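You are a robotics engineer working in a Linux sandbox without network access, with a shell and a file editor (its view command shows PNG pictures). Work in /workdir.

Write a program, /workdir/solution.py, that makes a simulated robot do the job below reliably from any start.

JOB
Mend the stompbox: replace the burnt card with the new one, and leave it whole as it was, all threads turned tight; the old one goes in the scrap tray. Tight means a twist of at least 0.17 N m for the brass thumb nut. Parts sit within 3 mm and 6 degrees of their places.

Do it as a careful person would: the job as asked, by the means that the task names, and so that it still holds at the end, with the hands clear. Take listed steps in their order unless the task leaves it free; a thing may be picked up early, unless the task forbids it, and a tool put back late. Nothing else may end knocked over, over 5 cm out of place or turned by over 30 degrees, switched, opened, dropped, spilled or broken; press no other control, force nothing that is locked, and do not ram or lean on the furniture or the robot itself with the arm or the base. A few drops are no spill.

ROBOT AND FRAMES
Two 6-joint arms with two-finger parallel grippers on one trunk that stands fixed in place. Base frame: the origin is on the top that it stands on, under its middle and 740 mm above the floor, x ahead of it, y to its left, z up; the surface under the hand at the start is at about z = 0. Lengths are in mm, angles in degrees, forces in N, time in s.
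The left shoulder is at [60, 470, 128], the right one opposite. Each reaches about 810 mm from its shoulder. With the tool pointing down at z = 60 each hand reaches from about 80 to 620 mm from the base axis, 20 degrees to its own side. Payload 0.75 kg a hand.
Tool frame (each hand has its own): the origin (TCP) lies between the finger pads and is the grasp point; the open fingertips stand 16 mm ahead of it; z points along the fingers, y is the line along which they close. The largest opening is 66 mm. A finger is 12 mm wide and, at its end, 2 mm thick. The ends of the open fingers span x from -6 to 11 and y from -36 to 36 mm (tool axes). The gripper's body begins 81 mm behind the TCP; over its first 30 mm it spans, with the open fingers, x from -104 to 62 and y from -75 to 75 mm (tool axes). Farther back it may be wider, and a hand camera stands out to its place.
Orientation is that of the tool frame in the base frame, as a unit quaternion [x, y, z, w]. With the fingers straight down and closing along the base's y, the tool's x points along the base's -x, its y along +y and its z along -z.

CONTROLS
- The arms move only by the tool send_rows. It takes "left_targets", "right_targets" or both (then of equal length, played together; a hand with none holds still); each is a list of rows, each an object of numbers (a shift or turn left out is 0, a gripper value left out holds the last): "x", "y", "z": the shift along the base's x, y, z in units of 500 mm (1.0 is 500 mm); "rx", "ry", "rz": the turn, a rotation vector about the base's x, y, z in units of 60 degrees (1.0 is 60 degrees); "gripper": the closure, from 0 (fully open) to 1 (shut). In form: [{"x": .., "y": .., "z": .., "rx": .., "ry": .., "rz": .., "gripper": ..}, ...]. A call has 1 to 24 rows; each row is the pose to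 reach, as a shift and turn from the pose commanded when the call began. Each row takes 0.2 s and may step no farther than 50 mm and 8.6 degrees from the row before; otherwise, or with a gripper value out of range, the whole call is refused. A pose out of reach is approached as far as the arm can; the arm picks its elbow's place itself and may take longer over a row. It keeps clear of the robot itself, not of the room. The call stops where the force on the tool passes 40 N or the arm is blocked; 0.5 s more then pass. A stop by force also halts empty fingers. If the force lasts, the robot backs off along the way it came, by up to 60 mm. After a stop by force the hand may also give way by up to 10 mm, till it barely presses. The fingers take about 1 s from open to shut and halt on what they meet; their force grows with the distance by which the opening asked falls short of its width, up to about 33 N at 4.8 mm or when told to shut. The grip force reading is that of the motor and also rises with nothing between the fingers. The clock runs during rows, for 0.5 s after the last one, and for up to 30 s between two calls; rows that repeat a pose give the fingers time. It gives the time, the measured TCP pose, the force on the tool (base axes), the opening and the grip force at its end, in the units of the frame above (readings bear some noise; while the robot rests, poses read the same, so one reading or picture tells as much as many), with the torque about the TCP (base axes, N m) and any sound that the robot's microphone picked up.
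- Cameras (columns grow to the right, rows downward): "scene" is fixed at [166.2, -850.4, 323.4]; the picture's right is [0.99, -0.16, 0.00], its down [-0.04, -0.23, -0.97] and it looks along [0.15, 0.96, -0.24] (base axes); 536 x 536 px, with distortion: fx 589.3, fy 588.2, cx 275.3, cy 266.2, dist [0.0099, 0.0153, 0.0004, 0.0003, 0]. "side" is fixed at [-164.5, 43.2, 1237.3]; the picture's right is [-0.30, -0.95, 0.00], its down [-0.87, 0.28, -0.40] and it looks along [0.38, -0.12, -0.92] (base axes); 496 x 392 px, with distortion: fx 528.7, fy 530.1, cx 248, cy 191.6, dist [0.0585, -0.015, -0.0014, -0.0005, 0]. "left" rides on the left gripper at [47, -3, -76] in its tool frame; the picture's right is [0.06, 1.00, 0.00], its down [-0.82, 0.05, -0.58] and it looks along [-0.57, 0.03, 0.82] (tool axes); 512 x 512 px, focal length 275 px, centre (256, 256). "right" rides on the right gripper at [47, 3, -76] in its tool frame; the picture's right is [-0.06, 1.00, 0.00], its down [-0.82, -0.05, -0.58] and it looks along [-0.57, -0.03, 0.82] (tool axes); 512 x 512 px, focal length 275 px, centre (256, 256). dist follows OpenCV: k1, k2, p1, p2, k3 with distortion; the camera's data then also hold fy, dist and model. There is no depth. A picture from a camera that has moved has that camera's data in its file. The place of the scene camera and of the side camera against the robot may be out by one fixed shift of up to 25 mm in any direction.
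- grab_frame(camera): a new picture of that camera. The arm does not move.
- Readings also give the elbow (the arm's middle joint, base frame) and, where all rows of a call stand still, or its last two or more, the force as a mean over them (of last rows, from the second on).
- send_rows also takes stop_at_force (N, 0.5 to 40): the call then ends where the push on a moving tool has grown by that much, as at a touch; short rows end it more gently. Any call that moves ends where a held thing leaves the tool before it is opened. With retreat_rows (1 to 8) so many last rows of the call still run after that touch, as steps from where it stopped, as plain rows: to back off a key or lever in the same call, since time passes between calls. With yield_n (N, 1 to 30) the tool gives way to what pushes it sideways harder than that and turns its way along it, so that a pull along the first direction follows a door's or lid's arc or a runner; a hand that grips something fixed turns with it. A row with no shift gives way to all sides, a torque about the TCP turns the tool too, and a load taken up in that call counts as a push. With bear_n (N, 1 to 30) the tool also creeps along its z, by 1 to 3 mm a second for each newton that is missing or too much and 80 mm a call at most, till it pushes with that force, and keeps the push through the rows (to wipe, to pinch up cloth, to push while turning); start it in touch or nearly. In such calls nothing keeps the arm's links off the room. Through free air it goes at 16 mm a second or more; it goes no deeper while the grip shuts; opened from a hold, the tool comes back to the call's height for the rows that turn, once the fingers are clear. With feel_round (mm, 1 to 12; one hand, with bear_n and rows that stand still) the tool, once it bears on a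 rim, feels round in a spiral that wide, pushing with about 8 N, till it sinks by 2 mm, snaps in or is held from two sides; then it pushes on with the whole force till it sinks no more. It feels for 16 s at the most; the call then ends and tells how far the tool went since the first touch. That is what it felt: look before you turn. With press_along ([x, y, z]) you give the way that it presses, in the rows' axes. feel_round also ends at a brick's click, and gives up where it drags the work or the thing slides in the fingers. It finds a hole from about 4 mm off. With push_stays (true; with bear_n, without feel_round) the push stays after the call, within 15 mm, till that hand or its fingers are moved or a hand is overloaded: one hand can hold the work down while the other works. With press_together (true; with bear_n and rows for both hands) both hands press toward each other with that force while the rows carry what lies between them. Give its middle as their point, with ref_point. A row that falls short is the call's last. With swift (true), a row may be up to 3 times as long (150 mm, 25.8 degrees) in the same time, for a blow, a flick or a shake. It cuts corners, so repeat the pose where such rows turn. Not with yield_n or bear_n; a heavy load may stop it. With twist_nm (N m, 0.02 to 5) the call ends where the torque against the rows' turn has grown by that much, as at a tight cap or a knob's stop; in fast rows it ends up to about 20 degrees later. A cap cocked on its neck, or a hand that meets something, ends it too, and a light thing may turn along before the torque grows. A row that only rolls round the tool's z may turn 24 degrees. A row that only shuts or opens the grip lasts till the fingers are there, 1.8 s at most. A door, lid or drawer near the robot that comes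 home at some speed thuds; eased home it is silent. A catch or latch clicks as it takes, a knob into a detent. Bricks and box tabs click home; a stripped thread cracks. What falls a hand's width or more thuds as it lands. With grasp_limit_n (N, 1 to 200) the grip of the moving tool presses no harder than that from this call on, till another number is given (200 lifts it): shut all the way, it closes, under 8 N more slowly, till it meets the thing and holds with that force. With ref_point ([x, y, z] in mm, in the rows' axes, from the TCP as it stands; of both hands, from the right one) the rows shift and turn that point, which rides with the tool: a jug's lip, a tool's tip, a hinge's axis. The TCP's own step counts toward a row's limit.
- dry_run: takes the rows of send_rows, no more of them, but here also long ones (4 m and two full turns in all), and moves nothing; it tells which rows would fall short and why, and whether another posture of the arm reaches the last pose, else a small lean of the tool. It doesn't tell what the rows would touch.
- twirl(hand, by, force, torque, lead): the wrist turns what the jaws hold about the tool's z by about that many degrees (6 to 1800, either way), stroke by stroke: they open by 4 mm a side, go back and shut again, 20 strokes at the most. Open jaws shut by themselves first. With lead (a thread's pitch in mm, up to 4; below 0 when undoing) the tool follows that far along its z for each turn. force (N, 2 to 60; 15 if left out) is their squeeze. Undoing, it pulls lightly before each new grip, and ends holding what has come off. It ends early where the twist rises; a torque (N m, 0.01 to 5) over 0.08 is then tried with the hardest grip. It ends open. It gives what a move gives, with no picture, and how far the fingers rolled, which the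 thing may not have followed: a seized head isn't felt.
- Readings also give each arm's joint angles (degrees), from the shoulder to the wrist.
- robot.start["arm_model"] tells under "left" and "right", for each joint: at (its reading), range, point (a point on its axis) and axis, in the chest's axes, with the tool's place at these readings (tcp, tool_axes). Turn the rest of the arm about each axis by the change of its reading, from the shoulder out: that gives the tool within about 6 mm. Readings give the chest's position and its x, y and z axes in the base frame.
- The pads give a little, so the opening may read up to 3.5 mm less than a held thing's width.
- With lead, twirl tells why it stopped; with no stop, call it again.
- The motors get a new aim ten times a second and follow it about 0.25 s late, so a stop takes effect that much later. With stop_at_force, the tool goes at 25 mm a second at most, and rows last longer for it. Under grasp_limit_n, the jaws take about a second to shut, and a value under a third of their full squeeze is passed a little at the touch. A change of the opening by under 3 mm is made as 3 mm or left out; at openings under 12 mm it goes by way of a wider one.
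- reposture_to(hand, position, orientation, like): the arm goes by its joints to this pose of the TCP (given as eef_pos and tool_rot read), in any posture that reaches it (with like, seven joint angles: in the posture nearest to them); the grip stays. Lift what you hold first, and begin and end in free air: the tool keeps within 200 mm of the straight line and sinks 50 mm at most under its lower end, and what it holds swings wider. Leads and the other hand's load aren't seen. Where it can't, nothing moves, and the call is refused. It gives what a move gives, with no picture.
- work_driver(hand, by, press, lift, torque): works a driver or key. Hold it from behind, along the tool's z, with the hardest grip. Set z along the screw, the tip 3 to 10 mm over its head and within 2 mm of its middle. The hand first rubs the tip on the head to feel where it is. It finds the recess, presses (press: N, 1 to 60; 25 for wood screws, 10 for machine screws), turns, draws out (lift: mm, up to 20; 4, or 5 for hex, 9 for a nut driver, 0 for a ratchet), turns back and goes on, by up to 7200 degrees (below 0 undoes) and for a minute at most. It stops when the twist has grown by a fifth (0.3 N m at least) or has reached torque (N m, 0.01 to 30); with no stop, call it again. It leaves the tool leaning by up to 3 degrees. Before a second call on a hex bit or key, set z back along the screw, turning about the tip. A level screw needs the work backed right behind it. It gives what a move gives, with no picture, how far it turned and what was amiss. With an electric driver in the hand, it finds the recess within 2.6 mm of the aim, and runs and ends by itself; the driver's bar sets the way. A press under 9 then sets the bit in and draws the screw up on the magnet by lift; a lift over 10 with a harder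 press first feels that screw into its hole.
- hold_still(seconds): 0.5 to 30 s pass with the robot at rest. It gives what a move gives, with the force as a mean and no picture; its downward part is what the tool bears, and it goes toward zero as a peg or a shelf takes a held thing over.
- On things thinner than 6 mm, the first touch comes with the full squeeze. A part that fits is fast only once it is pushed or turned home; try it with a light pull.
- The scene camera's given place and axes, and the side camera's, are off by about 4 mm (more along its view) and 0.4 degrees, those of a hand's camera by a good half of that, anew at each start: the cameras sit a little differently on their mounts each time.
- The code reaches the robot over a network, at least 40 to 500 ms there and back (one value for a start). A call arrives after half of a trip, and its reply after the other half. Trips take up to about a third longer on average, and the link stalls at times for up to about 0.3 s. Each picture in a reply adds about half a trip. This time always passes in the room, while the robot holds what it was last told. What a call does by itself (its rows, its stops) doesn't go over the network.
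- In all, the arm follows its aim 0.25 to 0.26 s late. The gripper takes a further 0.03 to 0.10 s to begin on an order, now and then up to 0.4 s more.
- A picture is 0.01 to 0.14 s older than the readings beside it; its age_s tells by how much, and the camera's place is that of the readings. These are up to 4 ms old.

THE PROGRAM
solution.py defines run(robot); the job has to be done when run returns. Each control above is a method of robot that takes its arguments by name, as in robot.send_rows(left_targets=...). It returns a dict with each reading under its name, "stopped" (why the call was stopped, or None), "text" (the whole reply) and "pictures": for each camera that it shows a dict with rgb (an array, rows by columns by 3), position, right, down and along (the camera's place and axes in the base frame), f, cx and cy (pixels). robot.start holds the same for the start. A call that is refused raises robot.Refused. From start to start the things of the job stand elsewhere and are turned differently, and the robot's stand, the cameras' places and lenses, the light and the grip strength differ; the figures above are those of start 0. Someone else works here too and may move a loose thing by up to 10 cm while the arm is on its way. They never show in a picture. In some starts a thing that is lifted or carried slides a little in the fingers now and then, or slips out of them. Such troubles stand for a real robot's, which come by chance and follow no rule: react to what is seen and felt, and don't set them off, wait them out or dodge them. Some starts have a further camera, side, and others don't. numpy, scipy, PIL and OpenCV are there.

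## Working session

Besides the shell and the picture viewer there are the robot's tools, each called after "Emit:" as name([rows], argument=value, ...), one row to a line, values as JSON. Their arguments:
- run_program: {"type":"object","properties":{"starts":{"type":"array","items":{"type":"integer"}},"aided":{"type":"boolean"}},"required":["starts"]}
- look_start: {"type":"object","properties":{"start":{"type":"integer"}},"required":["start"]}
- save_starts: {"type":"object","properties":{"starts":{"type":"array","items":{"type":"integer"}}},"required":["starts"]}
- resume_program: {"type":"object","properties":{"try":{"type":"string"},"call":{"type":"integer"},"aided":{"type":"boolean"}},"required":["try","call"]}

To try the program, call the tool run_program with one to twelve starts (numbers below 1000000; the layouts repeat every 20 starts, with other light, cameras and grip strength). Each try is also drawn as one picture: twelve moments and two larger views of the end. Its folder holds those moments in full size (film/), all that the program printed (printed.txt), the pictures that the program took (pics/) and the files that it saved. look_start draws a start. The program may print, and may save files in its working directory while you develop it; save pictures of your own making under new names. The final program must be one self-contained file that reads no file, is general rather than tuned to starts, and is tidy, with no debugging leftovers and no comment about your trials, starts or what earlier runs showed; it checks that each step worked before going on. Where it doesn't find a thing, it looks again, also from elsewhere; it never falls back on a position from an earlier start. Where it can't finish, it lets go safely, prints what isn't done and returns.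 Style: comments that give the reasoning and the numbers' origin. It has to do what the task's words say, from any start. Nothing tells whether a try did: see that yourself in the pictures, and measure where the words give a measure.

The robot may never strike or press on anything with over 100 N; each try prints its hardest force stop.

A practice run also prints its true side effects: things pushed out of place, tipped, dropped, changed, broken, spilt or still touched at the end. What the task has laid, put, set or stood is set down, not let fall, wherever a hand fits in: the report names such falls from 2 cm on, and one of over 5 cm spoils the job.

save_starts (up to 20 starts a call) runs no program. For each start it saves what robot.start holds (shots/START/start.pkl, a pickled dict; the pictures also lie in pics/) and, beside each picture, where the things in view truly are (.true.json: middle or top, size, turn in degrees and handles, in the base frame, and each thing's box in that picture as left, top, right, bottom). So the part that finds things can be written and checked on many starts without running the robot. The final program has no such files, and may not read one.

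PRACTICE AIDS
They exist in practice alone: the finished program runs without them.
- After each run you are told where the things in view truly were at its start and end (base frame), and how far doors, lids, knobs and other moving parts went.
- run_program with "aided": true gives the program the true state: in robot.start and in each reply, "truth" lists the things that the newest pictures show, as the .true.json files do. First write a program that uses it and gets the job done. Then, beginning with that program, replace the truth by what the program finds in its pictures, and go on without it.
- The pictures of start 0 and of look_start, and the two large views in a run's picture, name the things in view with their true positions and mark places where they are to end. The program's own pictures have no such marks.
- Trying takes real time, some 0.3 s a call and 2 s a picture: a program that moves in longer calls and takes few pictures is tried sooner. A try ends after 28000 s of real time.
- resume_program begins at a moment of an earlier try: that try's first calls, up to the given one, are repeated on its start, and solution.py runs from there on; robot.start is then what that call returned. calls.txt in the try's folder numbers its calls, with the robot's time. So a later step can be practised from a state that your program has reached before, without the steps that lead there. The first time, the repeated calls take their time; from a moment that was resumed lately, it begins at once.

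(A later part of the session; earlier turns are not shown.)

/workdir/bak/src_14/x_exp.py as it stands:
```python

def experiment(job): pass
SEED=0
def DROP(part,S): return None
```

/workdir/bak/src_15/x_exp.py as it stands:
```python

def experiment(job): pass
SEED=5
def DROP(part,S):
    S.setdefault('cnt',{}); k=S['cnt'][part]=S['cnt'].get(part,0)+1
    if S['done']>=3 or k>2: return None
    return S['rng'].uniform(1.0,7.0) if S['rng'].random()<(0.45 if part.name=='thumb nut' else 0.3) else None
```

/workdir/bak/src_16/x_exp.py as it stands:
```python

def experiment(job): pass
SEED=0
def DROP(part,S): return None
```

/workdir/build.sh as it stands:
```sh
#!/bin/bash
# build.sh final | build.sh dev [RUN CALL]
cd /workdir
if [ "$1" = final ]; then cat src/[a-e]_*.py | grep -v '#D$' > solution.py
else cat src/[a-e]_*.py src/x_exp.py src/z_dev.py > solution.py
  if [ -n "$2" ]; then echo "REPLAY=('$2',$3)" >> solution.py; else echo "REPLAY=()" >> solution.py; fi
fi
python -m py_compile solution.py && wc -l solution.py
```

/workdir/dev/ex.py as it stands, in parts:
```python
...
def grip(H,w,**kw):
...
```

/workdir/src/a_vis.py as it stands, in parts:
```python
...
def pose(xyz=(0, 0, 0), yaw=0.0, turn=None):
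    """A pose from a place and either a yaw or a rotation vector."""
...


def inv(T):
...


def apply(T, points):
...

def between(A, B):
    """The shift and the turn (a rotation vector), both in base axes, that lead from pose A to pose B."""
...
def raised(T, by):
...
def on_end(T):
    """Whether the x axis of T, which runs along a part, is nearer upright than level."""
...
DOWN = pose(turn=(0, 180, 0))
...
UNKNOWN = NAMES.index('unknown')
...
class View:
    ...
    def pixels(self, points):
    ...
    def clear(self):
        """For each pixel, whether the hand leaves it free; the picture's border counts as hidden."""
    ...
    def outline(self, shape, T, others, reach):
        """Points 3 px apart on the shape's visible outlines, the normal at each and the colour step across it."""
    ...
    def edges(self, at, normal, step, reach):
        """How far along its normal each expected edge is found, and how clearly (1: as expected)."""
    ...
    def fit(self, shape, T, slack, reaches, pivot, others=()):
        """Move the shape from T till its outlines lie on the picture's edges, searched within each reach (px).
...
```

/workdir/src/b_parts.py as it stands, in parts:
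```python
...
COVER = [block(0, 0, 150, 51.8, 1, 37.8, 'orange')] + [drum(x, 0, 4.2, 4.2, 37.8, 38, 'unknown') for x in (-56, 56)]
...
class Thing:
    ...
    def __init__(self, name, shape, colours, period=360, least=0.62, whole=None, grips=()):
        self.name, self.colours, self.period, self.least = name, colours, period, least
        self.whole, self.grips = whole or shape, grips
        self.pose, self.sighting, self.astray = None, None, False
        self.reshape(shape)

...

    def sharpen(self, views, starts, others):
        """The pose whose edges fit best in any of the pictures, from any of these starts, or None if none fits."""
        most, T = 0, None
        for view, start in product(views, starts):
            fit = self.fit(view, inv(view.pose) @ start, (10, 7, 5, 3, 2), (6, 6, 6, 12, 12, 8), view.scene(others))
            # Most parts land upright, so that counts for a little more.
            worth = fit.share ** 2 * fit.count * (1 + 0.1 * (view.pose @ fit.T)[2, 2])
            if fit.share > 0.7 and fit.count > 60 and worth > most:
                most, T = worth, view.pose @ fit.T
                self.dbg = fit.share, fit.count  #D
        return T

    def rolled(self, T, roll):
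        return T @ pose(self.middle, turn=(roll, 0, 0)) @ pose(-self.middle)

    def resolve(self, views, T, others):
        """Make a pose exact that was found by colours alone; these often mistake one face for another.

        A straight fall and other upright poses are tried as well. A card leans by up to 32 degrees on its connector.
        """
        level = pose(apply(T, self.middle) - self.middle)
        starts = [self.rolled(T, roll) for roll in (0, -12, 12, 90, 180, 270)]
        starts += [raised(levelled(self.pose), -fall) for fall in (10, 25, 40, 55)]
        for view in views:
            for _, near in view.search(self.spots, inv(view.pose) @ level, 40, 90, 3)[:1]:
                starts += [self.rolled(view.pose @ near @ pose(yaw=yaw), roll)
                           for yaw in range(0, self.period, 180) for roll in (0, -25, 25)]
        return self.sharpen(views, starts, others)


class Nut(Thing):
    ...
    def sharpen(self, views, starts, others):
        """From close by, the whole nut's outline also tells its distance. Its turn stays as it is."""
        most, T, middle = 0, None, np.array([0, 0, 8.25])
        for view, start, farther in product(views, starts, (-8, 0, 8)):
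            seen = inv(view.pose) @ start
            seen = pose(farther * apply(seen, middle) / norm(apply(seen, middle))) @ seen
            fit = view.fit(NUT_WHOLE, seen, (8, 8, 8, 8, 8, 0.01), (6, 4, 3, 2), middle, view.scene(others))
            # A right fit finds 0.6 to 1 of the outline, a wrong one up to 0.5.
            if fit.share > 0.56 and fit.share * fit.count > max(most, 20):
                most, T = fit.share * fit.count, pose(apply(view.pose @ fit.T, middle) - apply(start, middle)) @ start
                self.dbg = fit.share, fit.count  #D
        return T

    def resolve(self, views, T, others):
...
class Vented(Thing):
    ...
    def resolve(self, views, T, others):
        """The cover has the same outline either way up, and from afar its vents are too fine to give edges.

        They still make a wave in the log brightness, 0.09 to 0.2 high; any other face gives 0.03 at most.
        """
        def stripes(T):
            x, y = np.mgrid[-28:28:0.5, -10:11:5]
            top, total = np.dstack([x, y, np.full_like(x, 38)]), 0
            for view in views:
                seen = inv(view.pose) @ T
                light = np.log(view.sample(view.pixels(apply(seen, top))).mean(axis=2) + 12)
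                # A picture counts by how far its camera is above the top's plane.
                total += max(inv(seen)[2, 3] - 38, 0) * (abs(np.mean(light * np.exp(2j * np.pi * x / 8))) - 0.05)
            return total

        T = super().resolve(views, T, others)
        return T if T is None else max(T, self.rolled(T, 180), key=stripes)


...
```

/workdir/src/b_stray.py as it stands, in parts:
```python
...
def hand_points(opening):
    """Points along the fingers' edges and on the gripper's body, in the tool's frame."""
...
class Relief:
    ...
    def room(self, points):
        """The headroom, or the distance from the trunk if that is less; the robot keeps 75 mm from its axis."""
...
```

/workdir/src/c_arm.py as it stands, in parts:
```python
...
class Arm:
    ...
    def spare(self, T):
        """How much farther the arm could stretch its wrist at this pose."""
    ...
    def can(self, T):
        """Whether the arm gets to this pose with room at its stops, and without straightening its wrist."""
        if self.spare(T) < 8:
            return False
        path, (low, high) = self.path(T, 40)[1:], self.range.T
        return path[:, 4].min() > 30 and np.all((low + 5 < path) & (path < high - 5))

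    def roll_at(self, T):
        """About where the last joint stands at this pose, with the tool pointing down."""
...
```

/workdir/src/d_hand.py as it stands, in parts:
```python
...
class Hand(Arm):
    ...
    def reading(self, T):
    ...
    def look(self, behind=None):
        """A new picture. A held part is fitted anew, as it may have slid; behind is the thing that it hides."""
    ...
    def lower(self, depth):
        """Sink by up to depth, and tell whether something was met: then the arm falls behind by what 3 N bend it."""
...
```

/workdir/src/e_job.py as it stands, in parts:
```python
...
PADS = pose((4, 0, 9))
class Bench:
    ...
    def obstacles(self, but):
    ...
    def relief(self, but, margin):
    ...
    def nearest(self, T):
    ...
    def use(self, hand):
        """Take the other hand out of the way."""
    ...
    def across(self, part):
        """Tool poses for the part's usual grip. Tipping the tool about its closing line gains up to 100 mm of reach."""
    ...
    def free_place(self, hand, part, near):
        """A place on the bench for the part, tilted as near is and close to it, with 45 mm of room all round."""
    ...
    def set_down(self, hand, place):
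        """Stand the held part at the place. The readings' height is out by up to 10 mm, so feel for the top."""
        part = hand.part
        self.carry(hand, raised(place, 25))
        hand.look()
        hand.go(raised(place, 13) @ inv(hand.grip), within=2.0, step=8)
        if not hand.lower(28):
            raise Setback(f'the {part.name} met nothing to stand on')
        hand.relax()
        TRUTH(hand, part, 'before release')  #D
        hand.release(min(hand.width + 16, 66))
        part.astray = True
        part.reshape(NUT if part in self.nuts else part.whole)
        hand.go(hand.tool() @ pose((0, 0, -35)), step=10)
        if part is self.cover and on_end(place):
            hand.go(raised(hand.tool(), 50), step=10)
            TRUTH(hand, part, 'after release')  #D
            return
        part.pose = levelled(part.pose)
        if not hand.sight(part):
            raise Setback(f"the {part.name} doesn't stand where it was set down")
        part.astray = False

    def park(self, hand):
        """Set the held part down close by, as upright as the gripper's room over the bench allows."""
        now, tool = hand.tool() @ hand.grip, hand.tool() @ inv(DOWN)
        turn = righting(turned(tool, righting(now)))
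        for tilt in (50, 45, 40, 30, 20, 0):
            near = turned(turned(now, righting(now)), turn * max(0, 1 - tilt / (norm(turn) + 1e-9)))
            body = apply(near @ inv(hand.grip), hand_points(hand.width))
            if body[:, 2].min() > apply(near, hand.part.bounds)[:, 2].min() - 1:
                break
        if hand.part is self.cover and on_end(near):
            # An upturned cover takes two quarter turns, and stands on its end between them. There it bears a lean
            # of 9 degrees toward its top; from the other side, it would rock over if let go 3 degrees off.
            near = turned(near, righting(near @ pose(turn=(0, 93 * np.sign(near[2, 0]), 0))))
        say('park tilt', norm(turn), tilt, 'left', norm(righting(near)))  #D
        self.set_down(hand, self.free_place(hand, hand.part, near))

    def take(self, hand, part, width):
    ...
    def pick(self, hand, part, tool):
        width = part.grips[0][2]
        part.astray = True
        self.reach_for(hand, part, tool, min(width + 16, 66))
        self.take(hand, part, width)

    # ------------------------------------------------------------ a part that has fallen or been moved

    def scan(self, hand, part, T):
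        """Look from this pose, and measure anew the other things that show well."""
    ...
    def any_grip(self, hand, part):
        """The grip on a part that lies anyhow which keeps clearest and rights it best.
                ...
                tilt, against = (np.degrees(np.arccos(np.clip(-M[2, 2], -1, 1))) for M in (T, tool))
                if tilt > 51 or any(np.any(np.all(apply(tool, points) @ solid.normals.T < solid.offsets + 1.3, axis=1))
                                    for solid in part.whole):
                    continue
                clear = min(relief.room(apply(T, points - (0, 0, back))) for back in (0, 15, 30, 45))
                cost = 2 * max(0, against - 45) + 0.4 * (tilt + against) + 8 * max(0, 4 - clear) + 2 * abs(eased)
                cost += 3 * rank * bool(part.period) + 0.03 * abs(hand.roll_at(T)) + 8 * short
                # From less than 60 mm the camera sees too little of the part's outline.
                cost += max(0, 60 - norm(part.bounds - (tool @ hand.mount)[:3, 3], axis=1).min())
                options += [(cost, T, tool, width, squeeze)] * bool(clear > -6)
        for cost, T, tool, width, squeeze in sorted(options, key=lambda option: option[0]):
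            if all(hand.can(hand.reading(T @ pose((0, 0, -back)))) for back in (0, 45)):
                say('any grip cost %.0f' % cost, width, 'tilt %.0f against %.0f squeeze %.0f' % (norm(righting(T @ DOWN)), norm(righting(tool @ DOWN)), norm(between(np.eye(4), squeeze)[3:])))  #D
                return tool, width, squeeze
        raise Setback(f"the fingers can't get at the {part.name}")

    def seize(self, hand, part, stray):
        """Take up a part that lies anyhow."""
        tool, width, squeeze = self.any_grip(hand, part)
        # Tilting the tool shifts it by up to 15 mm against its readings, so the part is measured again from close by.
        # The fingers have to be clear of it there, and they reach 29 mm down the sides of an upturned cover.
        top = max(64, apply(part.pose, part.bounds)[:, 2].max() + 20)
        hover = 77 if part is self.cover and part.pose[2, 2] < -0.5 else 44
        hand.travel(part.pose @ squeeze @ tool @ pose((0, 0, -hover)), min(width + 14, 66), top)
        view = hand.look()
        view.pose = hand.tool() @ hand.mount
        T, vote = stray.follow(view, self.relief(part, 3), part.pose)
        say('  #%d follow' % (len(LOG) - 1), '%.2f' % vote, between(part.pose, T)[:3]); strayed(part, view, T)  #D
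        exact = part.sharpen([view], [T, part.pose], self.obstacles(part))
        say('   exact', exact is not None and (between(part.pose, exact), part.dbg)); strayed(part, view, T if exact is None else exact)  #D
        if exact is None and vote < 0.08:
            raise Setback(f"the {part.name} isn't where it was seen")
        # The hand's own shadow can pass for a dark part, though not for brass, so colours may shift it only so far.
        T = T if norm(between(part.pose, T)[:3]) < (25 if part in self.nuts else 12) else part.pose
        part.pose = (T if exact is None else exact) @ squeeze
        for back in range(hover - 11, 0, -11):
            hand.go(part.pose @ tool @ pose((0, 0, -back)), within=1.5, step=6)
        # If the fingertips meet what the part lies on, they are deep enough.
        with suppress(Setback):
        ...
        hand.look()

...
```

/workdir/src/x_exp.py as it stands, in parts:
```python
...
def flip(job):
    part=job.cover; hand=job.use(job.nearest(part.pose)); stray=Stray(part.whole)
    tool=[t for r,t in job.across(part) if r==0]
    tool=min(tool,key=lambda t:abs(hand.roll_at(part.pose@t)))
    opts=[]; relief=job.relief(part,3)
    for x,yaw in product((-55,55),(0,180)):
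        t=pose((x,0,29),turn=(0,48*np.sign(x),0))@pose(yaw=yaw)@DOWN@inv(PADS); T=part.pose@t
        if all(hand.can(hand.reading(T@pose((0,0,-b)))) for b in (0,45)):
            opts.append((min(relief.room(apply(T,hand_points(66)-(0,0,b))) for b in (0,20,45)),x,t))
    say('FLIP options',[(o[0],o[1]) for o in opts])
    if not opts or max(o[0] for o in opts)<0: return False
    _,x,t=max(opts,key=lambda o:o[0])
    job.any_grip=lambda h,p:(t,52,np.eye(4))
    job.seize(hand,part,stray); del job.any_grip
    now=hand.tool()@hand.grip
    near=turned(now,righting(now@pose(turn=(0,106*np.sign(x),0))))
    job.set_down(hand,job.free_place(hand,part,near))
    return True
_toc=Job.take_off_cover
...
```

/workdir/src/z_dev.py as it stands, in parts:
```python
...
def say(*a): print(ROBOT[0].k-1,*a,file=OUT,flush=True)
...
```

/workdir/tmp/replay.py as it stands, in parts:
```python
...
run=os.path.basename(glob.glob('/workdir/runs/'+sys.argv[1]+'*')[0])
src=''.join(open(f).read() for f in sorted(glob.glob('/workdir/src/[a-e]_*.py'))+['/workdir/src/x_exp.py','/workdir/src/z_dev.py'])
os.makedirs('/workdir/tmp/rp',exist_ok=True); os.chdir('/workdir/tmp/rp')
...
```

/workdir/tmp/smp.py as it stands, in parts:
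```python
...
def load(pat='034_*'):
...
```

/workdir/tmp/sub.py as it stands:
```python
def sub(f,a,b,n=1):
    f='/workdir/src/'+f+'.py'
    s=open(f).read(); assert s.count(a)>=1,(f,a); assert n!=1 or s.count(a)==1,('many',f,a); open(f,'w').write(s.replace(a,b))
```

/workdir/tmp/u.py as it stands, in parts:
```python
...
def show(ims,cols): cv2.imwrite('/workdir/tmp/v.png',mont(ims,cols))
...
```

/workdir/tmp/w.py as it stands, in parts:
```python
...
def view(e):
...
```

View /workdir/tmp/v.png

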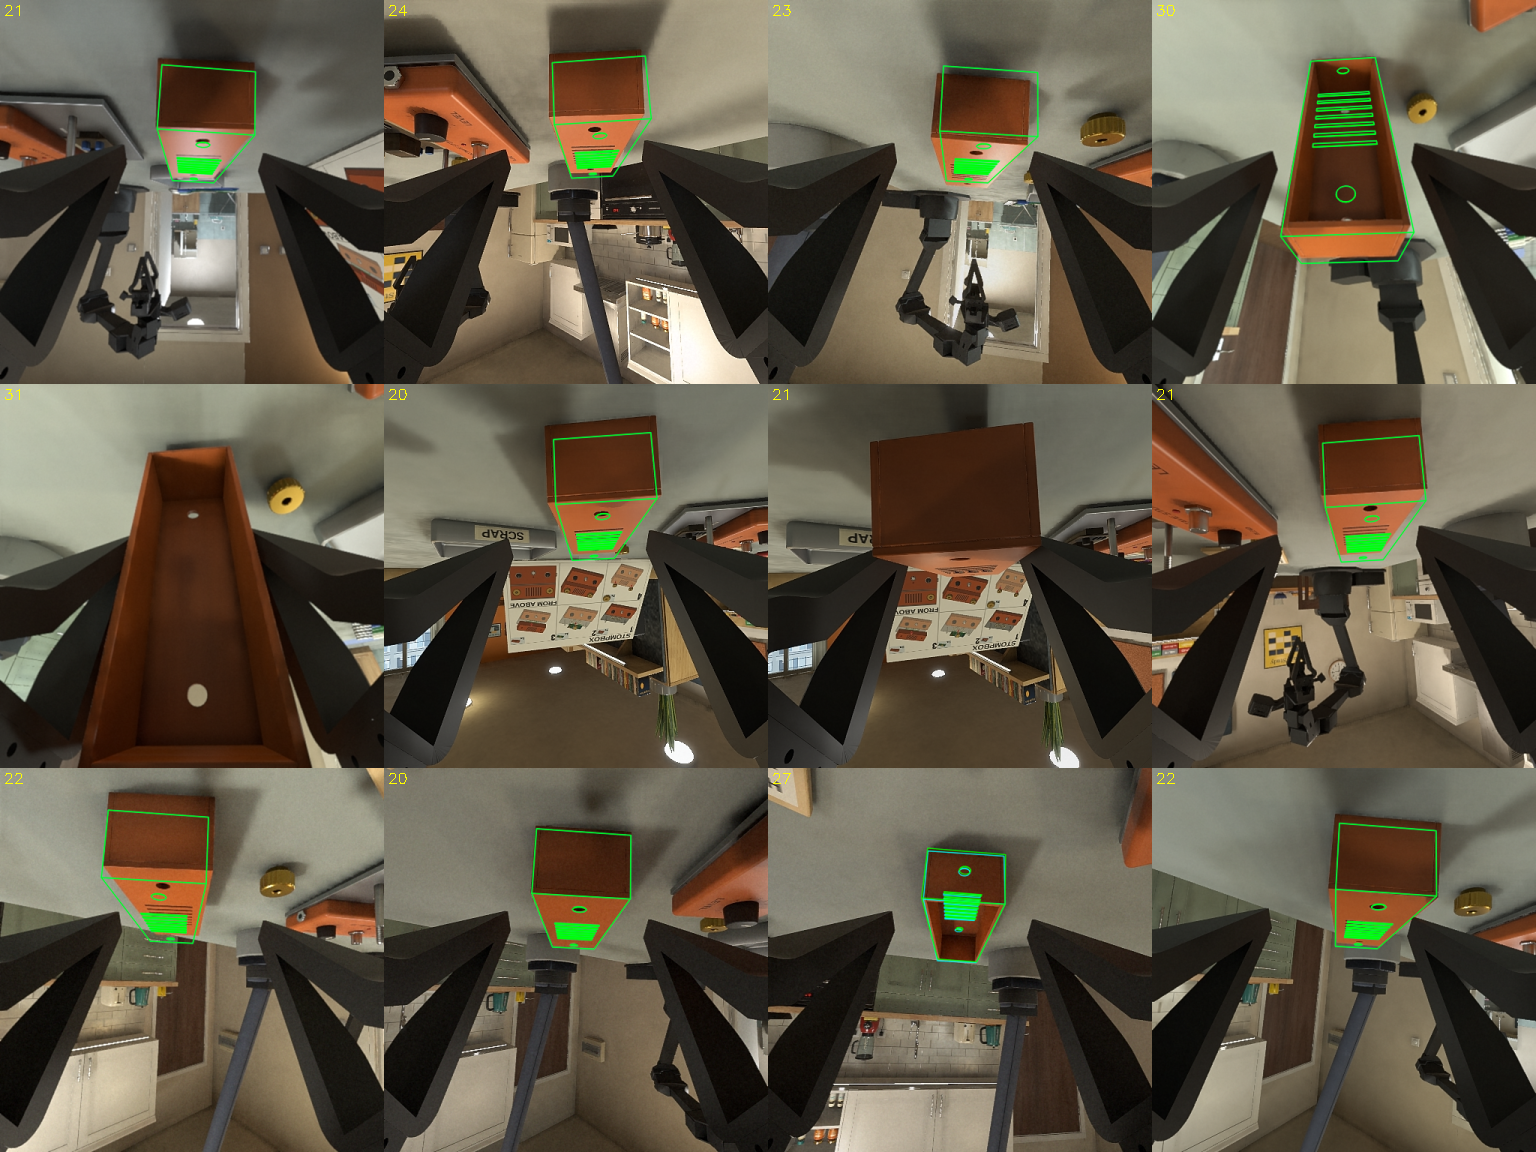

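```bash
cd /workdir/tmp && cat w.py | head -60; cat > t80.py <<'EOF'
from w import *
cases=[('064_start182',[21]),('064_start240',[24]),('064_start60',[20]),('064_start61',[23,30]),('064_start65',[20]),('064_start66',[21]),('064_start67',[22]),('064_start68',[20,27,30]),('064_start69',[22]),('063_start240',[28,33,38,43,48,53,58,63,68])]
ims=[]
for run,ks in cases:
    L=pickle.load(open('/workdir/runs/%s/log.pkl'%run,'rb'))
    for k in ks:
        e=L[k]; v=view(e); T=e['stray'][0][1]; out=[]
        for shape,reach in ((COVER,(10,7,5,3,2)),(COVER[:1],(10,7,5,3,2)),(COVER[:1],(24,16,10,7,5,3,2))):
            f=v.fit(shape,T,(6,6,6,12,12,8) if reach[0]==10 else (10,10,10,5,5,5),reach,np.array([0,0,27.]))
            out.append('%.2f %3d d=%s'%(f.share,f.count,np.round(between(np.eye(4),inv(T)@f.T),0)))
        print(run,k,' | '.join(out))
EOF
python t80.py
```

```text
import sys,pickle,json,time
sys.path[:0]=['/workdir/tmp']
from mont import mont
for f in ('a_vis','b_parts','b_stray'): exec(open(f'/workdir/src/{f}.py').read())
np.set_printoptions(suppress=True,linewidth=200,precision=2)
_init=View.__init__
def _i(self,p): _init(self,p); self.rgb=p['rgb']
View.__init__=_i
src=open('/workdir/tmp/u.py').read(); exec(src[src.index('def draw'):])
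def view(e):
    v=View(e['pic']); v.front=[(fingers(e['w']),inv(e.get('mount',mount(e['hand']))))]; return v
064_start182 21 0.35 135 d=[-4. -2. -2. -2.  0. -0.] | 0.57 135 d=[-4. -2. -2. -2.  0. -0.] | 0.58 136 d=[-4. -2. -2. -2.  0. -0.]
064_start240 24 0.53 222 d=[ 0.  1. -5. -2. -0.  0.] | 0.98 222 d=[ 0.  1. -5. -2. -0.  0.] | 0.98 222 d=[ 0.  1. -5. -2. -0.  0.]
064_start60 20 0.49 224 d=[-0.  1. -5. -2. -0.  0.] | 0.97 224 d=[-0.  1. -5. -2. -0.  0.] | 0.97 223 d=[-0.  1. -5. -2. -0.  0.]
064_start61 23 0.44 152 d=[ 2. -1.  4.  2. -1.  2.] | 0.66 152 d=[ 2. -1.  4.  2. -1.  2.] | 0.66 152 d=[ 2. -1.  4.  2. -1.  2.]
064_start61 30 0.43 287 d=[ 3.  0. -0. -0. -0. -0.] | 0.94 287 d=[ 3.  0. -0. -0. -0. -0.] | 0.95 288 d=[ 3.  0. -0. -0. -0. -0.]
064_start65 20 0.55 223 d=[14.  0. -0. -0. -3.  2.] | 0.90 223 d=[14.  0. -0. -0. -3.  2.] | 0.90 223 d=[14.  0. -0. -0. -3.  2.]
064_start66 21 0.54 238 d=[ 8.  2. -5.  0. -2. -1.] | 1.00 238 d=[ 8.  2. -5.  0. -2. -1.] | 1.00 238 d=[ 8.  2. -5.  0. -2. -1.]
064_start67 22 0.51 242 d=[-8.  4. -6. -0.  2.  2.] | 1.00 242 d=[-8.  4. -6. -0.  2.  2.] | 1.00 242 d=[-8.  4. -6. -0.  2.  2.]
064_start68 20 0.59 236 d=[-2.  0. -0.  0.  0.  0.] | 1.00 236 d=[-2.  0. -0.  0.  0.  0.] | 1.00 236 d=[-2.  0. -0.  0.  0.  0.]
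064_start68 27 1.00 210 d=[ 3. -0. -0. -1.  1. -0.] | 1.00 210 d=[ 3. -0. -0. -1.  1. -0.] | 1.00 209 d=[ 3. -0. -0. -1.  1. -0.]
064_start68 30 1.00 605 d=[-5. -1. -5. -1.  2. -1.] | 0.99 247 d=[-5. -1. -5. -1.  2. -1.] | 0.99 247 d=[-5. -1. -5. -1.  2. -1.]
064_start69 22 0.58 241 d=[-10.   0.   1.   2.   2.   2.] | 1.00 241 d=[-10.   0.   1.   2.   2.   2.] | 1.00 241 d=[-10.   0.   1.   2.   2.   2.]
063_start240 28 0.49 123 d=[ 1.  0.  8.  1.  2. -2.] | 0.49 123 d=[ 1.  0.  8.  1.  2. -2.] | 0.73 183 d=[ 4. -1.  8. -0.  1. -2.]
063_start240 33 0.22  54 d=[-0.  3.  5. -1. -0. -4.] | 0.22  54 d=[-0.  3.  5. -1. -0. -4.] | 0.69 171 d=[ 4. -1. 11. -0.  1. -2.]
063_start240 38 0.51 127 d=[ 1.  1.  4.  3.  2. -2.] | 0.51 127 d=[ 1.  1.  4.  3.  2. -2.] | 0.52 128 d=[ 3. -1.  6.  1.  3. -2.]
063_start240 43 0.62 152 d=[ 1. -0.  5. -4.  1. -1.] | 0.62 152 d=[ 1. -0.  5. -4.  1. -1.] | 0.55 135 d=[ 3. -0.  7. -6.  1. -3.]
063_start240 48 0.72 179 d=[ 0. -2.  5. -9.  3. -1.] | 0.72 179 d=[ 0. -2.  5. -9.  3. -1.] | 0.55 132 d=[ 4. -0.  8. -4.  1. -3.]
063_start240 53 0.23  63 d=[ 1. -2.  5.  0. -1.  3.] | 0.23  63 d=[ 1. -2.  5.  0. -1.  3.] | 0.51 132 d=[ 5.  5. 12. -1.  3. -2.]
063_start240 58 0.02   4 d=[-0. -0.  0. -1.  1. -1.] | 0.02   4 d=[-0. -0.  0. -1.  1. -1.] | 0.93 233 d=[-8.  2. 18. -1.  2. -1.]
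063_start240 63 0.20  49 d=[ 0.  4.  5. -1.  1. -4.] | 0.20  49 d=[ 0.  4.  5. -1.  1. -4.] | 0.63 157 d=[ 6. -1. 11. -1.  2. -2.]
063_start240 68 0.83 190 d=[ 6. -1.  6. -1.  2. -0.] | 0.83 190 d=[ 6. -1.  6. -1.  2. -0.] | 0.82 189 d=[ 6. -1.  6. -1.  2. -0.]
```

```bash
cd /workdir && awk '/#31 held/{f=1} f' runs/064_start61/log.txt | sed 's/np.float64//g;s/np.int64//g' | cut -c1-170 | head -60; python - <<'EOF'
import pickle
c=pickle.load(open('/workdir/runs/064_start61/calls.pkl','rb'))
for k in range(270,345):
    t=[(t.get('centre'),t.get('tilt')) for t in c[k][2].get('truth',[]) if t['name']=='stompbox cover']
    if c[k][0]=='grab_frame' or k in (297,298): print(k,c[k][0],t)
EOF
```

```text
272   #31 held cover 0.31 242 moved [ 0.23  1.11  2.47 -0.62 -0.03 -0.52] at [-23.17   0.44  19.36] sd [0.57 0.05 0.13 0.43 0.18 0.08]
272 park tilt 69.78509448055038 50 left 19.7850945126907
272 free place cover [200.  40.] 117 worth 754 in box [  16.38 -196.39]
272 carry [(0, 113), ((36), 113), ((36), 101), ((42), 101), ((42), 89), ((46), 89), ((46), 77)] 46
282   #32 held cover 0.32 252 moved [ 0.3   1.04  2.57 -0.63 -0.18 -0.58] at [-23.1    0.38  19.47] sd [0.59 0.05 0.12 0.56 0.17 0.07]
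284    lower [-0.1 -0.5 -2.5] behind 8.8
285    lower [0.1 0.  0.9] behind 8.8
286    lower [-0.7  0.3 -1.6] behind 8.8
287    lower [-0.5  0.4  0.5] behind 8.8
288    lower [-0.6 -1.1 -0.9] behind 8.8
289    lower [ 0.4  0.3 -1.1] behind 8.8
290    lower [0.1 0.8 0.7] behind 8.8
291    lower [0.2 0.5 2.9] behind 8.8
292    lower [0.2 1.6 5.1] behind 8.8
293    lower [0.6 2.  6. ] behind 8.8
294    lower [1.2 1.5 4.8] behind 8.8
295    lower [1.7 2.8 4.7] behind 8.8
296    lower [1.4 1.7 6. ] behind 8.8
297    lower [1.3 1.5 6.7] behind 8.8
298    lower [0.7 1.8 6.5] behind 8.8
298 SETBACK the cover met nothing to stand on
299 park tilt 69.78509451204685 50 left 19.785094512690748
299 free place cover [200.  40.] 117 worth 878 in box [  16.38 -196.39]
299 carry [(0, 77)] 3
302   #33 held cover 0.34 284 moved [ 2.38  0.34  7.86  0.27 11.78  0.6 ] at [-21.01  -0.33  24.76] sd [0.38 0.04 0.08 0.37 0.12 0.09]
304    lower [ 0.1 -0.2 -1.9] behind 8.8
305    lower [-0.2  0.6  0.6] behind 8.8
306    lower [ 0.1 -0.9 -1.2] behind 8.8
307    lower [-0.7  0.2 -0.9] behind 8.8
308    lower [0.  0.3 1.2] behind 8.8
309    lower [0.8 0.6 1. ] behind 8.8
310    lower [-0.4  0.6 -0.7] behind 8.8
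311    lower [-0.5 -1.7 -3.6] behind 8.8
312    lower [-1.3 -0.1 -2.3] behind 8.8
313    lower [-0.5  0.8  0.8] behind 8.8
314    lower [-0.3  1.1  1.1] behind 8.8
315    lower [-0.1  0.7  0.2] behind 8.8
316    lower [-0.6  0.9  2.9] behind 8.8
317    lower [-0.4  1.   4.7] behind 8.8
318    lower [0.4 2.2 5.9] behind 8.8
318 SETBACK the cover met nothing to stand on
319 park tilt 69.78509451202338 50 left 19.78509451269074
319 free place cover [200.  40.] 117 worth 881 in box [  16.38 -196.39]
319 carry [(0, 77)] 4
322   #34 held cover 0.19 161 moved [ 1.08  0.97  8.31 -0.78  9.59  0.62] at [-22.32   0.31  25.2 ] sd [4.93 0.22 0.92 5.9  0.33 1.  ]
324    lower [ 1.1  1.1 -0.1] behind 8.9
325    lower [0.6 0.7 0.4] behind 8.9
326    lower [0.6 0.7 0.7] behind 8.9
327    lower [-0.3 -0.5 -1. ] behind 8.9
328    lower [-0.1  0.2 -0.2] behind 8.9
329    lower [0.2 0.7 1.2] behind 8.9
330    lower [ 0.  -0.3 -0.5] behind 8.9
331    lower [-0.3  0.4  0. ] behind 8.9
332    lower [ 0.4  0.1 -2.3] behind 8.9
333    lower [0.  0.1 0.4] behind 8.9
334    lower [0.6 1.4 1.6] behind 8.9
335    lower [0.2 0.7 0.4] behind 8.9
336    lower [0.7 1.6 0.8] behind 8.9
337    lower [-0.1  1.3  3.1] behind 8.9
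338    lower [0.4 2.4 4.9] behind 8.9
272 grab_frame [([226.0, -26.0, 90.0], 90)]
282 grab_frame [([207.0, 45.0, 72.0], 162)]
297 send_rows [([210.0, 49.0, 30.0], 171)]
298 send_rows [([209.0, 49.0, 28.0], 174)]
302 grab_frame [([207.0, 47.0, 71.0], 173)]
322 grab_frame [([208.0, 48.0, 71.0], 174)]
342 grab_frame [([204.0, 47.0, 71.0], 174)]
```

```bash
cd /workdir && PYTHONPATH=tmp python - <<'EOF'
from sub import sub
sub('a_vis','''    """Whether the x axis of T, which runs along a part, is nearer upright than level."""
    return abs(T[2, 0]) > 0.71
''','''    """Whether the x axis of T, which runs along a part, is within 18 degrees of the vertical."""
    return abs(T[2, 0]) > 0.95
''')
sub('a_vis','''        self.scope = scope
''','''        self.scope = scope
        self.is_mark = scope < np.inf and high[0, 2] - low[0, 2] < 0.5
''')
sub('a_vis','''            scale = self.f / norm(solid.middle - eye)
            if solid.colour == UNKNOWN or solid.scope * scale < max(reach - 2, 2.5):
                continue
''','''            away = eye - solid.middle
            scale = self.f / norm(away)
            if solid.colour == UNKNOWN or solid.scope * scale < max(reach - 2, 2.5):
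                continue
            # Seen at less than 25 degrees, a flat mark is too narrow to show edges.
            if solid.is_mark and away[2] < 0.42 * norm(away):
                continue
''')
EOF
cd tmp; cat > t81.py <<'EOF'
from w import *
cases=[('064_start182',[21]),('064_start240',[24]),('064_start61',[23]),('064_start65',[20]),('064_start66',[21]),('064_start67',[22]),('064_start69',[22]),('063_start240',[28,38,53,63,68])]
ims=[]
for run,ks in cases:
    L=pickle.load(open('/workdir/runs/%s/log.pkl'%run,'rb'))
    for k in ks:
        e=L[k]; v=view(e); T=e['stray'][0][1]; out=[]; fs=[]
        for dz in (0,-8,8):
            f=v.fit(COVER,T@pose((0,0,dz)),(6,6,6,12,12,8),(10,7,5,3,2),np.array([0,0,27.])); fs.append(f)
            out.append('%.2f %3d d=%s'%(f.share,f.count,np.round(between(np.eye(4),inv(T)@f.T),0)))
        print(run,k,' | '.join(out))
        f=max(fs,key=lambda f:f.share**2*f.count)
        im=v.rgb[...,::-1].copy(); pts,nm,found,trust,miss,good=f.dbg
        im=cv2.resize(im[:300,106:406],(600,600),interpolation=cv2.INTER_CUBIC)
        for p,g in zip(v.pixels(apply(f.T,pts)),good): cv2.circle(im,(int(2*(p[0]-106)+1),int(2*p[1]+1)),1,(0,255,0) if g else (255,0,255),-1)
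        ims.append(cv2.resize(im,(400,400),interpolation=cv2.INTER_AREA))
show(ims,4)
EOF
python t81.py; cd ..; grep -A3 "FLIP options" runs/064_start64/log.txt | cut -c1-400; grep "free place cover" runs/064_start64/log.txt
```

```text
064_start182 21 0.57 135 d=[-4. -2. -2. -2.  0. -0.] | 0.58 137 d=[-4. -2. -2. -2.  1. -0.] | 0.58 136 d=[-4. -2. -2. -2.  0. -0.]
064_start240 24 0.98 222 d=[ 0.  1. -5. -2. -0.  0.] | 0.98 221 d=[ 0.  1. -5. -2. -0.  0.] | 0.98 222 d=[ 0.  1. -5. -2. -0.  0.]
064_start61 23 0.66 152 d=[ 2. -1.  4.  2. -1.  2.] | 0.57 132 d=[ 1. -4.  0.  1.  3.  0.] | 0.66 152 d=[ 2. -1.  4.  2. -1.  2.]
064_start65 20 0.90 223 d=[14.  0. -0. -0. -3.  2.] | 0.90 223 d=[14.  0. -0. -0. -3.  2.] | 0.90 223 d=[14.  0. -0. -0. -3.  2.]
064_start66 21 1.00 238 d=[ 8.  2. -5.  0. -2. -1.] | 1.00 238 d=[ 8.  2. -5.  0. -2. -1.] | 1.00 238 d=[ 8.  2. -5.  0. -2. -1.]
064_start67 22 1.00 242 d=[-8.  4. -6. -0.  2.  2.] | 1.00 242 d=[-8.  4. -6. -0.  2.  2.] | 1.00 242 d=[-8.  4. -6. -0.  2.  2.]
064_start69 22 1.00 241 d=[-10.   0.   1.   2.   2.   2.] | 1.00 241 d=[-10.   0.   1.   2.   2.   2.] | 1.00 241 d=[-10.   0.   1.   2.   2.   2.]
063_start240 28 0.49 123 d=[ 1.  0.  8.  1.  2. -2.] | 0.07   8 d=[ 0. -1. -8. -1.  1. -1.] | 0.87 218 d=[ 1.  0.  9. -1.  0. -2.]
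063_start240 38 0.51 127 d=[ 1.  1.  4.  3.  2. -2.] | 0.05  16 d=[ 0.  1. -8.  2.  1. -1.] | 0.74 184 d=[ 1.  2.  7.  6.  1. -2.]
063_start240 53 0.23  63 d=[ 1. -2.  5.  0. -1.  3.] | 0.07   9 d=[-3. -1. -9. -2.  6.  1.] | 0.89 234 d=[ 3.  4. 12. -1.  2. -1.]
063_start240 63 0.20  49 d=[ 0.  4.  5. -1.  1. -4.] | 0.03  10 d=[-1. -0. -8. -1.  1.  0.] | 0.81 198 d=[ 3. -0. 12. -1.  1. -2.]
063_start240 68 0.83 190 d=[ 6. -1.  6. -1.  2. -0.] | 0.10  24 d=[ 6. -1. -8. -1.  1. -1.] | 0.82 188 d=[ 6. -1.  6. -1.  2. -0.]
187 FLIP options [(np.float64(20.116169725829245), -55), (np.float64(-63.45210271409764), 55), (np.float64(-63.4455102763996), 55)]
191 SHORT None {'left hand out of reach, approached as far as the arm can': "row 3 (row 3: the arm would meet the robot's body; short by 11.0 mm and 0.0 degrees)"}
192 settled  [103.1 300.9  80.1] f [-1.3, 2.7, -0.7] tq 0.10 w 65.9 0.1 q6 -129.6 lag 0.06  
193 SETBACK the left hand met something on its way
144 free place cover [ 60. 220.] -119 worth 644 in box [-225.17   12.53]
```

View /workdir/tmp/v.png

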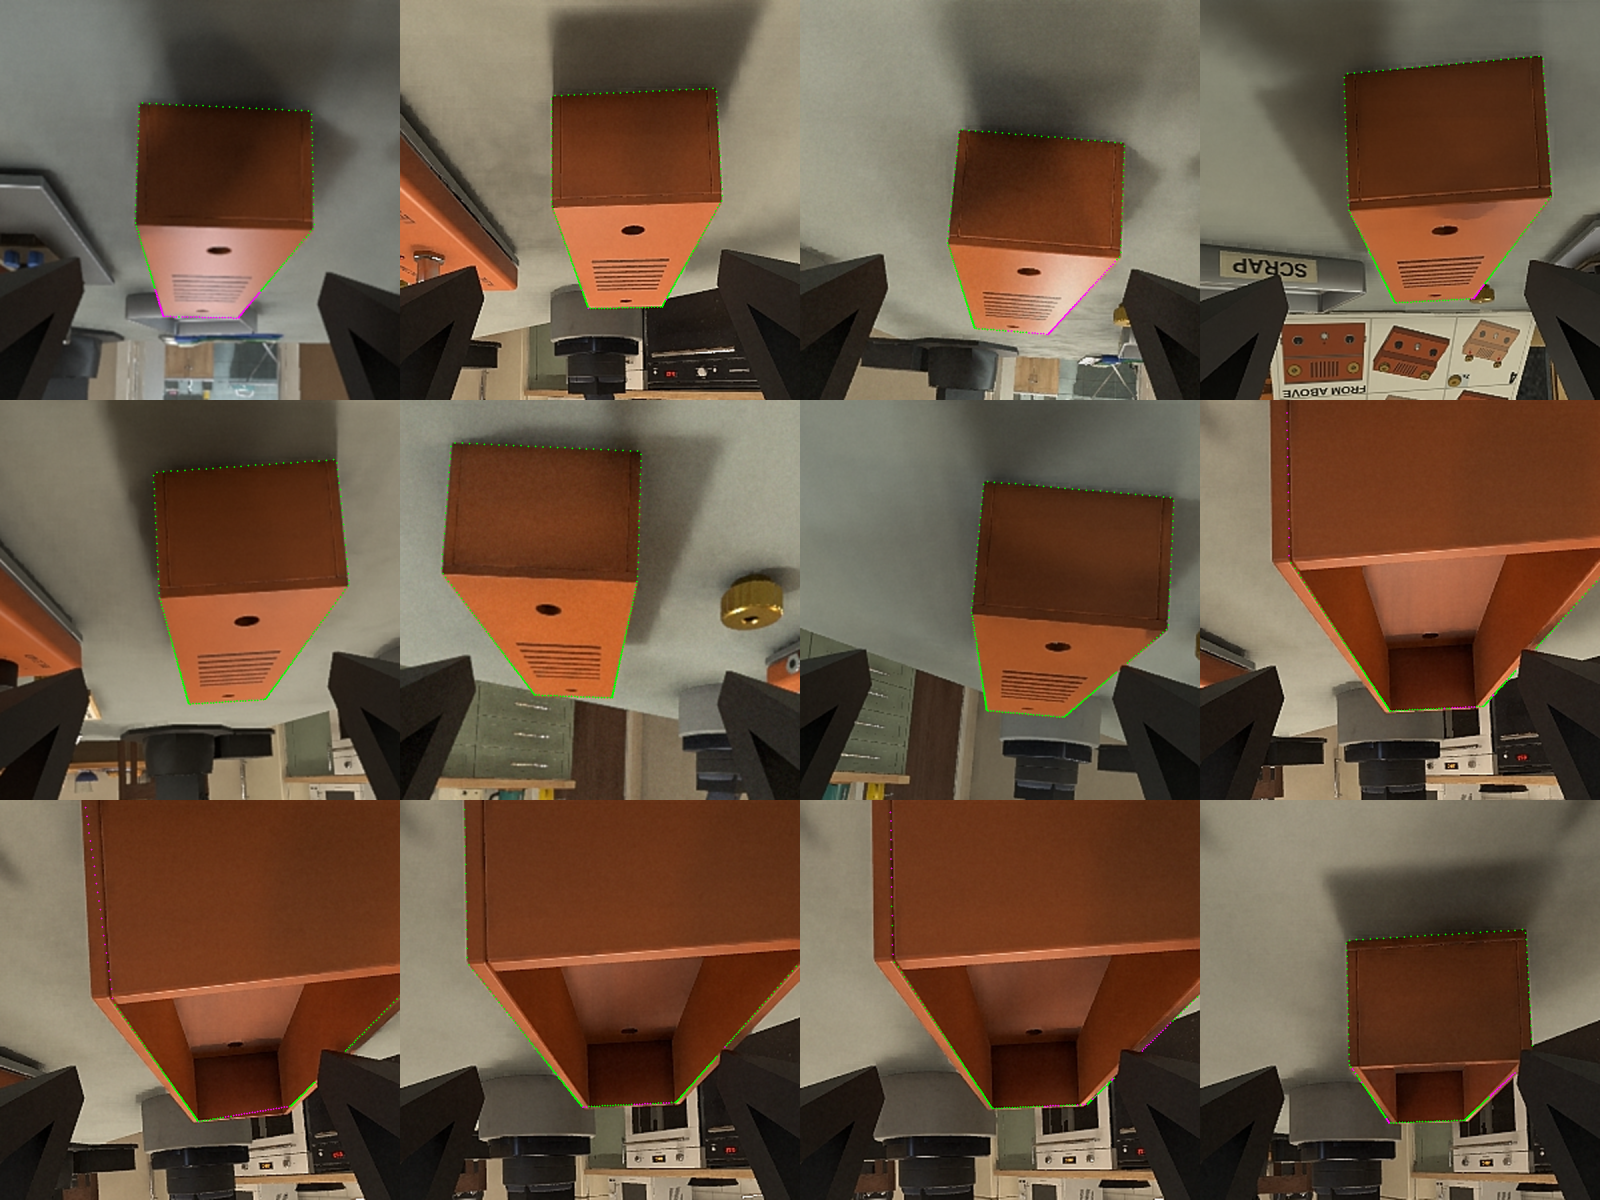

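```bash
cd /workdir && PYTHONPATH=tmp python - <<'EOF'
from sub import sub
sub('b_parts','''        self.pose, self.sighting, self.astray = None, None, False
''','''        self.pose, self.sighting, self.astray, self.missed = None, None, False, []
''')
sub('b_parts','''    def sharpen(self, views, starts, others):
        """The pose whose''','''    def sharpen(self, views, starts, others, least=0.7):
        """The pose whose''')
sub('b_parts',"if fit.share > 0.7 and fit.count > 60 and worth > most:","if fit.share > least and fit.count > 60 and worth > most:")
sub('b_parts','''    def sharpen(self, views, starts, others):
        """From close by, the whole nut's outline also tells its distance. Its turn stays as it is."""
        most, T, middle = 0, None, np.array([0, 0, 8.25])
        for view, start, farther in product(views, starts, (-8, 0, 8)):
''','''    def confirm(self, view, T, others):
        """From close by, the whole nut's outline also tells its distance. Its turn stays as it is."""
        most, best, middle = 0, None, np.array([0, 0, 8.25])
        for start, farther in product((T, self.pose), (-8, 0, 8)):
''')
sub('b_parts','''                most, T = fit.share * fit.count, pose(apply(view.pose @ fit.T, middle) - apply(start, middle)) @ start
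                self.dbg = fit.share, fit.count  #D
        return T
''','''                most = fit.share * fit.count
                best = pose(apply(view.pose @ fit.T, middle) - apply(start, middle)) @ start
                self.dbg = fit.share, fit.count  #D
        return best
''')
sub('b_parts','''    def rolled(self, T, roll):''','''    def confirm(self, view, T, others):
        """The exact pose in a close picture whose colours put the part at T, or None."""
        return self.sharpen([view], [T, self.pose], others)

    def rolled(self, T, roll):''')
sub('b_parts','''    def resolve(self, views, T, others):
        """The cover has the same''','''    def confirm(self, view, T, others):
        """Seen from its end, the cover's colours say little of its height, and glare may hide 40 % of its outline."""
        return self.sharpen([view], [self.pose] + [raised(T, up) for up in (-8, 0, 8)], others, 0.55)

    def resolve(self, views, T, others):
        """The cover has the same''')
sub('b_parts','''        return T if T is None else max(T, self.rolled(T, 180), key=stripes)
''','''        if T is not None and on_end(T):
            # Neither face shows from above; but it has been stood on its end, so it faces the way it was left.
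            return max(T, self.rolled(T, 180), key=lambda T: T[:3, 2] @ self.pose[:3, 2])
        return T if T is None else max(T, self.rolled(T, 180), key=stripes)
''')
sub('c_arm','''        """Whether the arm gets to this pose with room at its stops, and without straightening its wrist."""
        if self.spare(T) < 8:
''','''        """Whether the arm gets to this pose clear of its stops and its own foot, without straightening its wrist."""
        if self.spare(T) < 8 or norm((apply(T, self.wrist) - self.shoulder)[:2]) < 120:
''')
sub('e_job','''        if not hand.lower(28):
''','''        # A tilted part may turn in the fingers before it bears, which takes up to 25 mm more.
        if not hand.lower(55):
''')
sub('e_job',"if hand.part is self.cover and on_end(near):","if hand.part is self.cover and abs(near[2, 0]) > 0.7 and near[2, 2] > -0.35:")
sub('e_job','''            # An upturned cover takes two quarter turns, and stands on its end between them. There it bears a lean
            # of 9 degrees toward its top; from the other side, it would rock over if let go 3 degrees off.
''','''            # It is 45 to 110 degrees from upright, so it is stood on its end, to be turned on with a second grip.
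            # Its weight lies near its top: it may be let go 9 degrees toward that side, but only 3 toward the other.
''')
sub('e_job','''                cost += max(0, 60 - norm(part.bounds - (tool @ hand.mount)[:3, 3], axis=1).min())
''','''                cost += max(0, 60 - norm(part.bounds - (tool @ hand.mount)[:3, 3], axis=1).min())
                # A grip within 25 degrees of one that has missed is likely to miss again.
                cost += sum(20 for other in part.missed if np.sum(other[:3, :3] * T[:3, :3]) > 2.8)
''')
sub('e_job','''        tool, width, squeeze = self.any_grip(hand, part)
''','''        tool, width, squeeze = self.any_grip(hand, part)
        part.missed.append(part.pose @ squeeze @ tool)
''')
sub('e_job',"by up to 15 mm against","by up to 25 mm against")
sub('e_job',"exact = part.sharpen([view], [T, part.pose], self.obstacles(part))","exact = part.confirm(view, T, self.obstacles(part))")
sub('e_job','''        # The hand's own shadow can pass for a dark part, though not for brass, so colours may shift it only so far.
        T = T if norm(between(part.pose, T)[:3]) < (25 if part in self.nuts else 12) else part.pose
''','''        # The hand's own shadow can pass for a dark card, so colours may shift a part only so far.
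        T = T if norm(between(part.pose, T)[:3]) < (12 if part in (self.burnt, self.card) else 25) else part.pose
''')
sub('e_job','''        self.take(hand, part, width)
        hand.look()

''','''        self.take(hand, part, width)
        part.missed.clear()
        hand.look()

''')
EOF
sed -i "s/job.seize(hand,part,stray); del job.any_grip/try: job.seize(hand,part,stray)\n    finally: del job.any_grip/" src/x_exp.py
python - <<'EOF'
s=open('/workdir/src/x_exp.py').read()
s=s.replace("""    tool=[t for r,t in job.across(part) if r==0]
    tool=min(tool,key=lambda t:abs(hand.roll_at(part.pose@t)))
    opts=[]; relief=job.relief(part,3)
    for x,yaw in product((-55,55),(0,180)):
        t=pose((x,0,29),turn=(0,48*np.sign(x),0))@pose(yaw=yaw)@DOWN@inv(PADS); T=part.pose@t
        if all(hand.can(hand.reading(T@pose((0,0,-b)))) for b in (0,45)):
            opts.append((min(relief.room(apply(T,hand_points(66)-(0,0,b))) for b in (0,20,45)),x,t))
    say('FLIP options',[(o[0],o[1]) for o in opts])
    if not opts or max(o[0] for o in opts)<0: return False
    _,x,t=max(opts,key=lambda o:o[0])
""","""    opts=[]; relief=job.relief(part,3)
    for hand,x,yaw,p in product(job.hands,(-55,55),(0,180),(48,42)):
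        t=pose((x,0,29),turn=(0,p*np.sign(x),0))@pose(yaw=yaw)@DOWN@inv(PADS); T=part.pose@t
        if all(hand.can(hand.reading(T@pose((0,0,-b)))) for b in (0,45)):
            opts.append((min(10,min(relief.room(apply(T,hand_points(66)-(0,0,b))) for b in (0,20,45)))+p/10+(hand is job.nearest(part.pose)),x,t,hand))
    say('FLIP options',[(int(o[0]),o[1]) for o in opts])
    if not opts or max(o[0] for o in opts)<4: return False
    _,x,t,hand=max(opts,key=lambda o:o[0]); job.use(hand)
""").replace("""    job.set_down(hand,job.free_place(hand,part,near))
""","""    job.set_down(hand,job.free_place(hand,part,near)); part.astray=True
""")
open('/workdir/src/x_exp.py','w').write(s)
EOF
cat src/x_exp.py | sed -n 5,30p; ./build.sh dev
```

```text
FL=dict(done=False)
def flip(job):
    part=job.cover; hand=job.use(job.nearest(part.pose)); stray=Stray(part.whole)
    opts=[]; relief=job.relief(part,3)
    for hand,x,yaw,p in product(job.hands,(-55,55),(0,180),(48,42)):
        t=pose((x,0,29),turn=(0,p*np.sign(x),0))@pose(yaw=yaw)@DOWN@inv(PADS); T=part.pose@t
        if all(hand.can(hand.reading(T@pose((0,0,-b)))) for b in (0,45)):
            opts.append((min(10,min(relief.room(apply(T,hand_points(66)-(0,0,b))) for b in (0,20,45)))+p/10+(hand is job.nearest(part.pose)),x,t,hand))
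    say('FLIP options',[(int(o[0]),o[1]) for o in opts])
    if not opts or max(o[0] for o in opts)<4: return False
    _,x,t,hand=max(opts,key=lambda o:o[0]); job.use(hand)
    job.any_grip=lambda h,p:(t,52,np.eye(4))
    try: job.seize(hand,part,stray)
    finally: del job.any_grip
    now=hand.tool()@hand.grip
    near=turned(now,righting(now@pose(turn=(0,106*np.sign(x),0))))
    job.set_down(hand,job.free_place(hand,part,near)); part.astray=True
    return True
_toc=Job.take_off_cover
def take_off_cover(self):
    _toc(self)
    if not FL['done']:
        FL['done']=True
        if flip(self): raise Setback('FLIPPED')
    rep(self.hands[0],'END',('stompbox cover','stompbox'))
2058 solution.py
```

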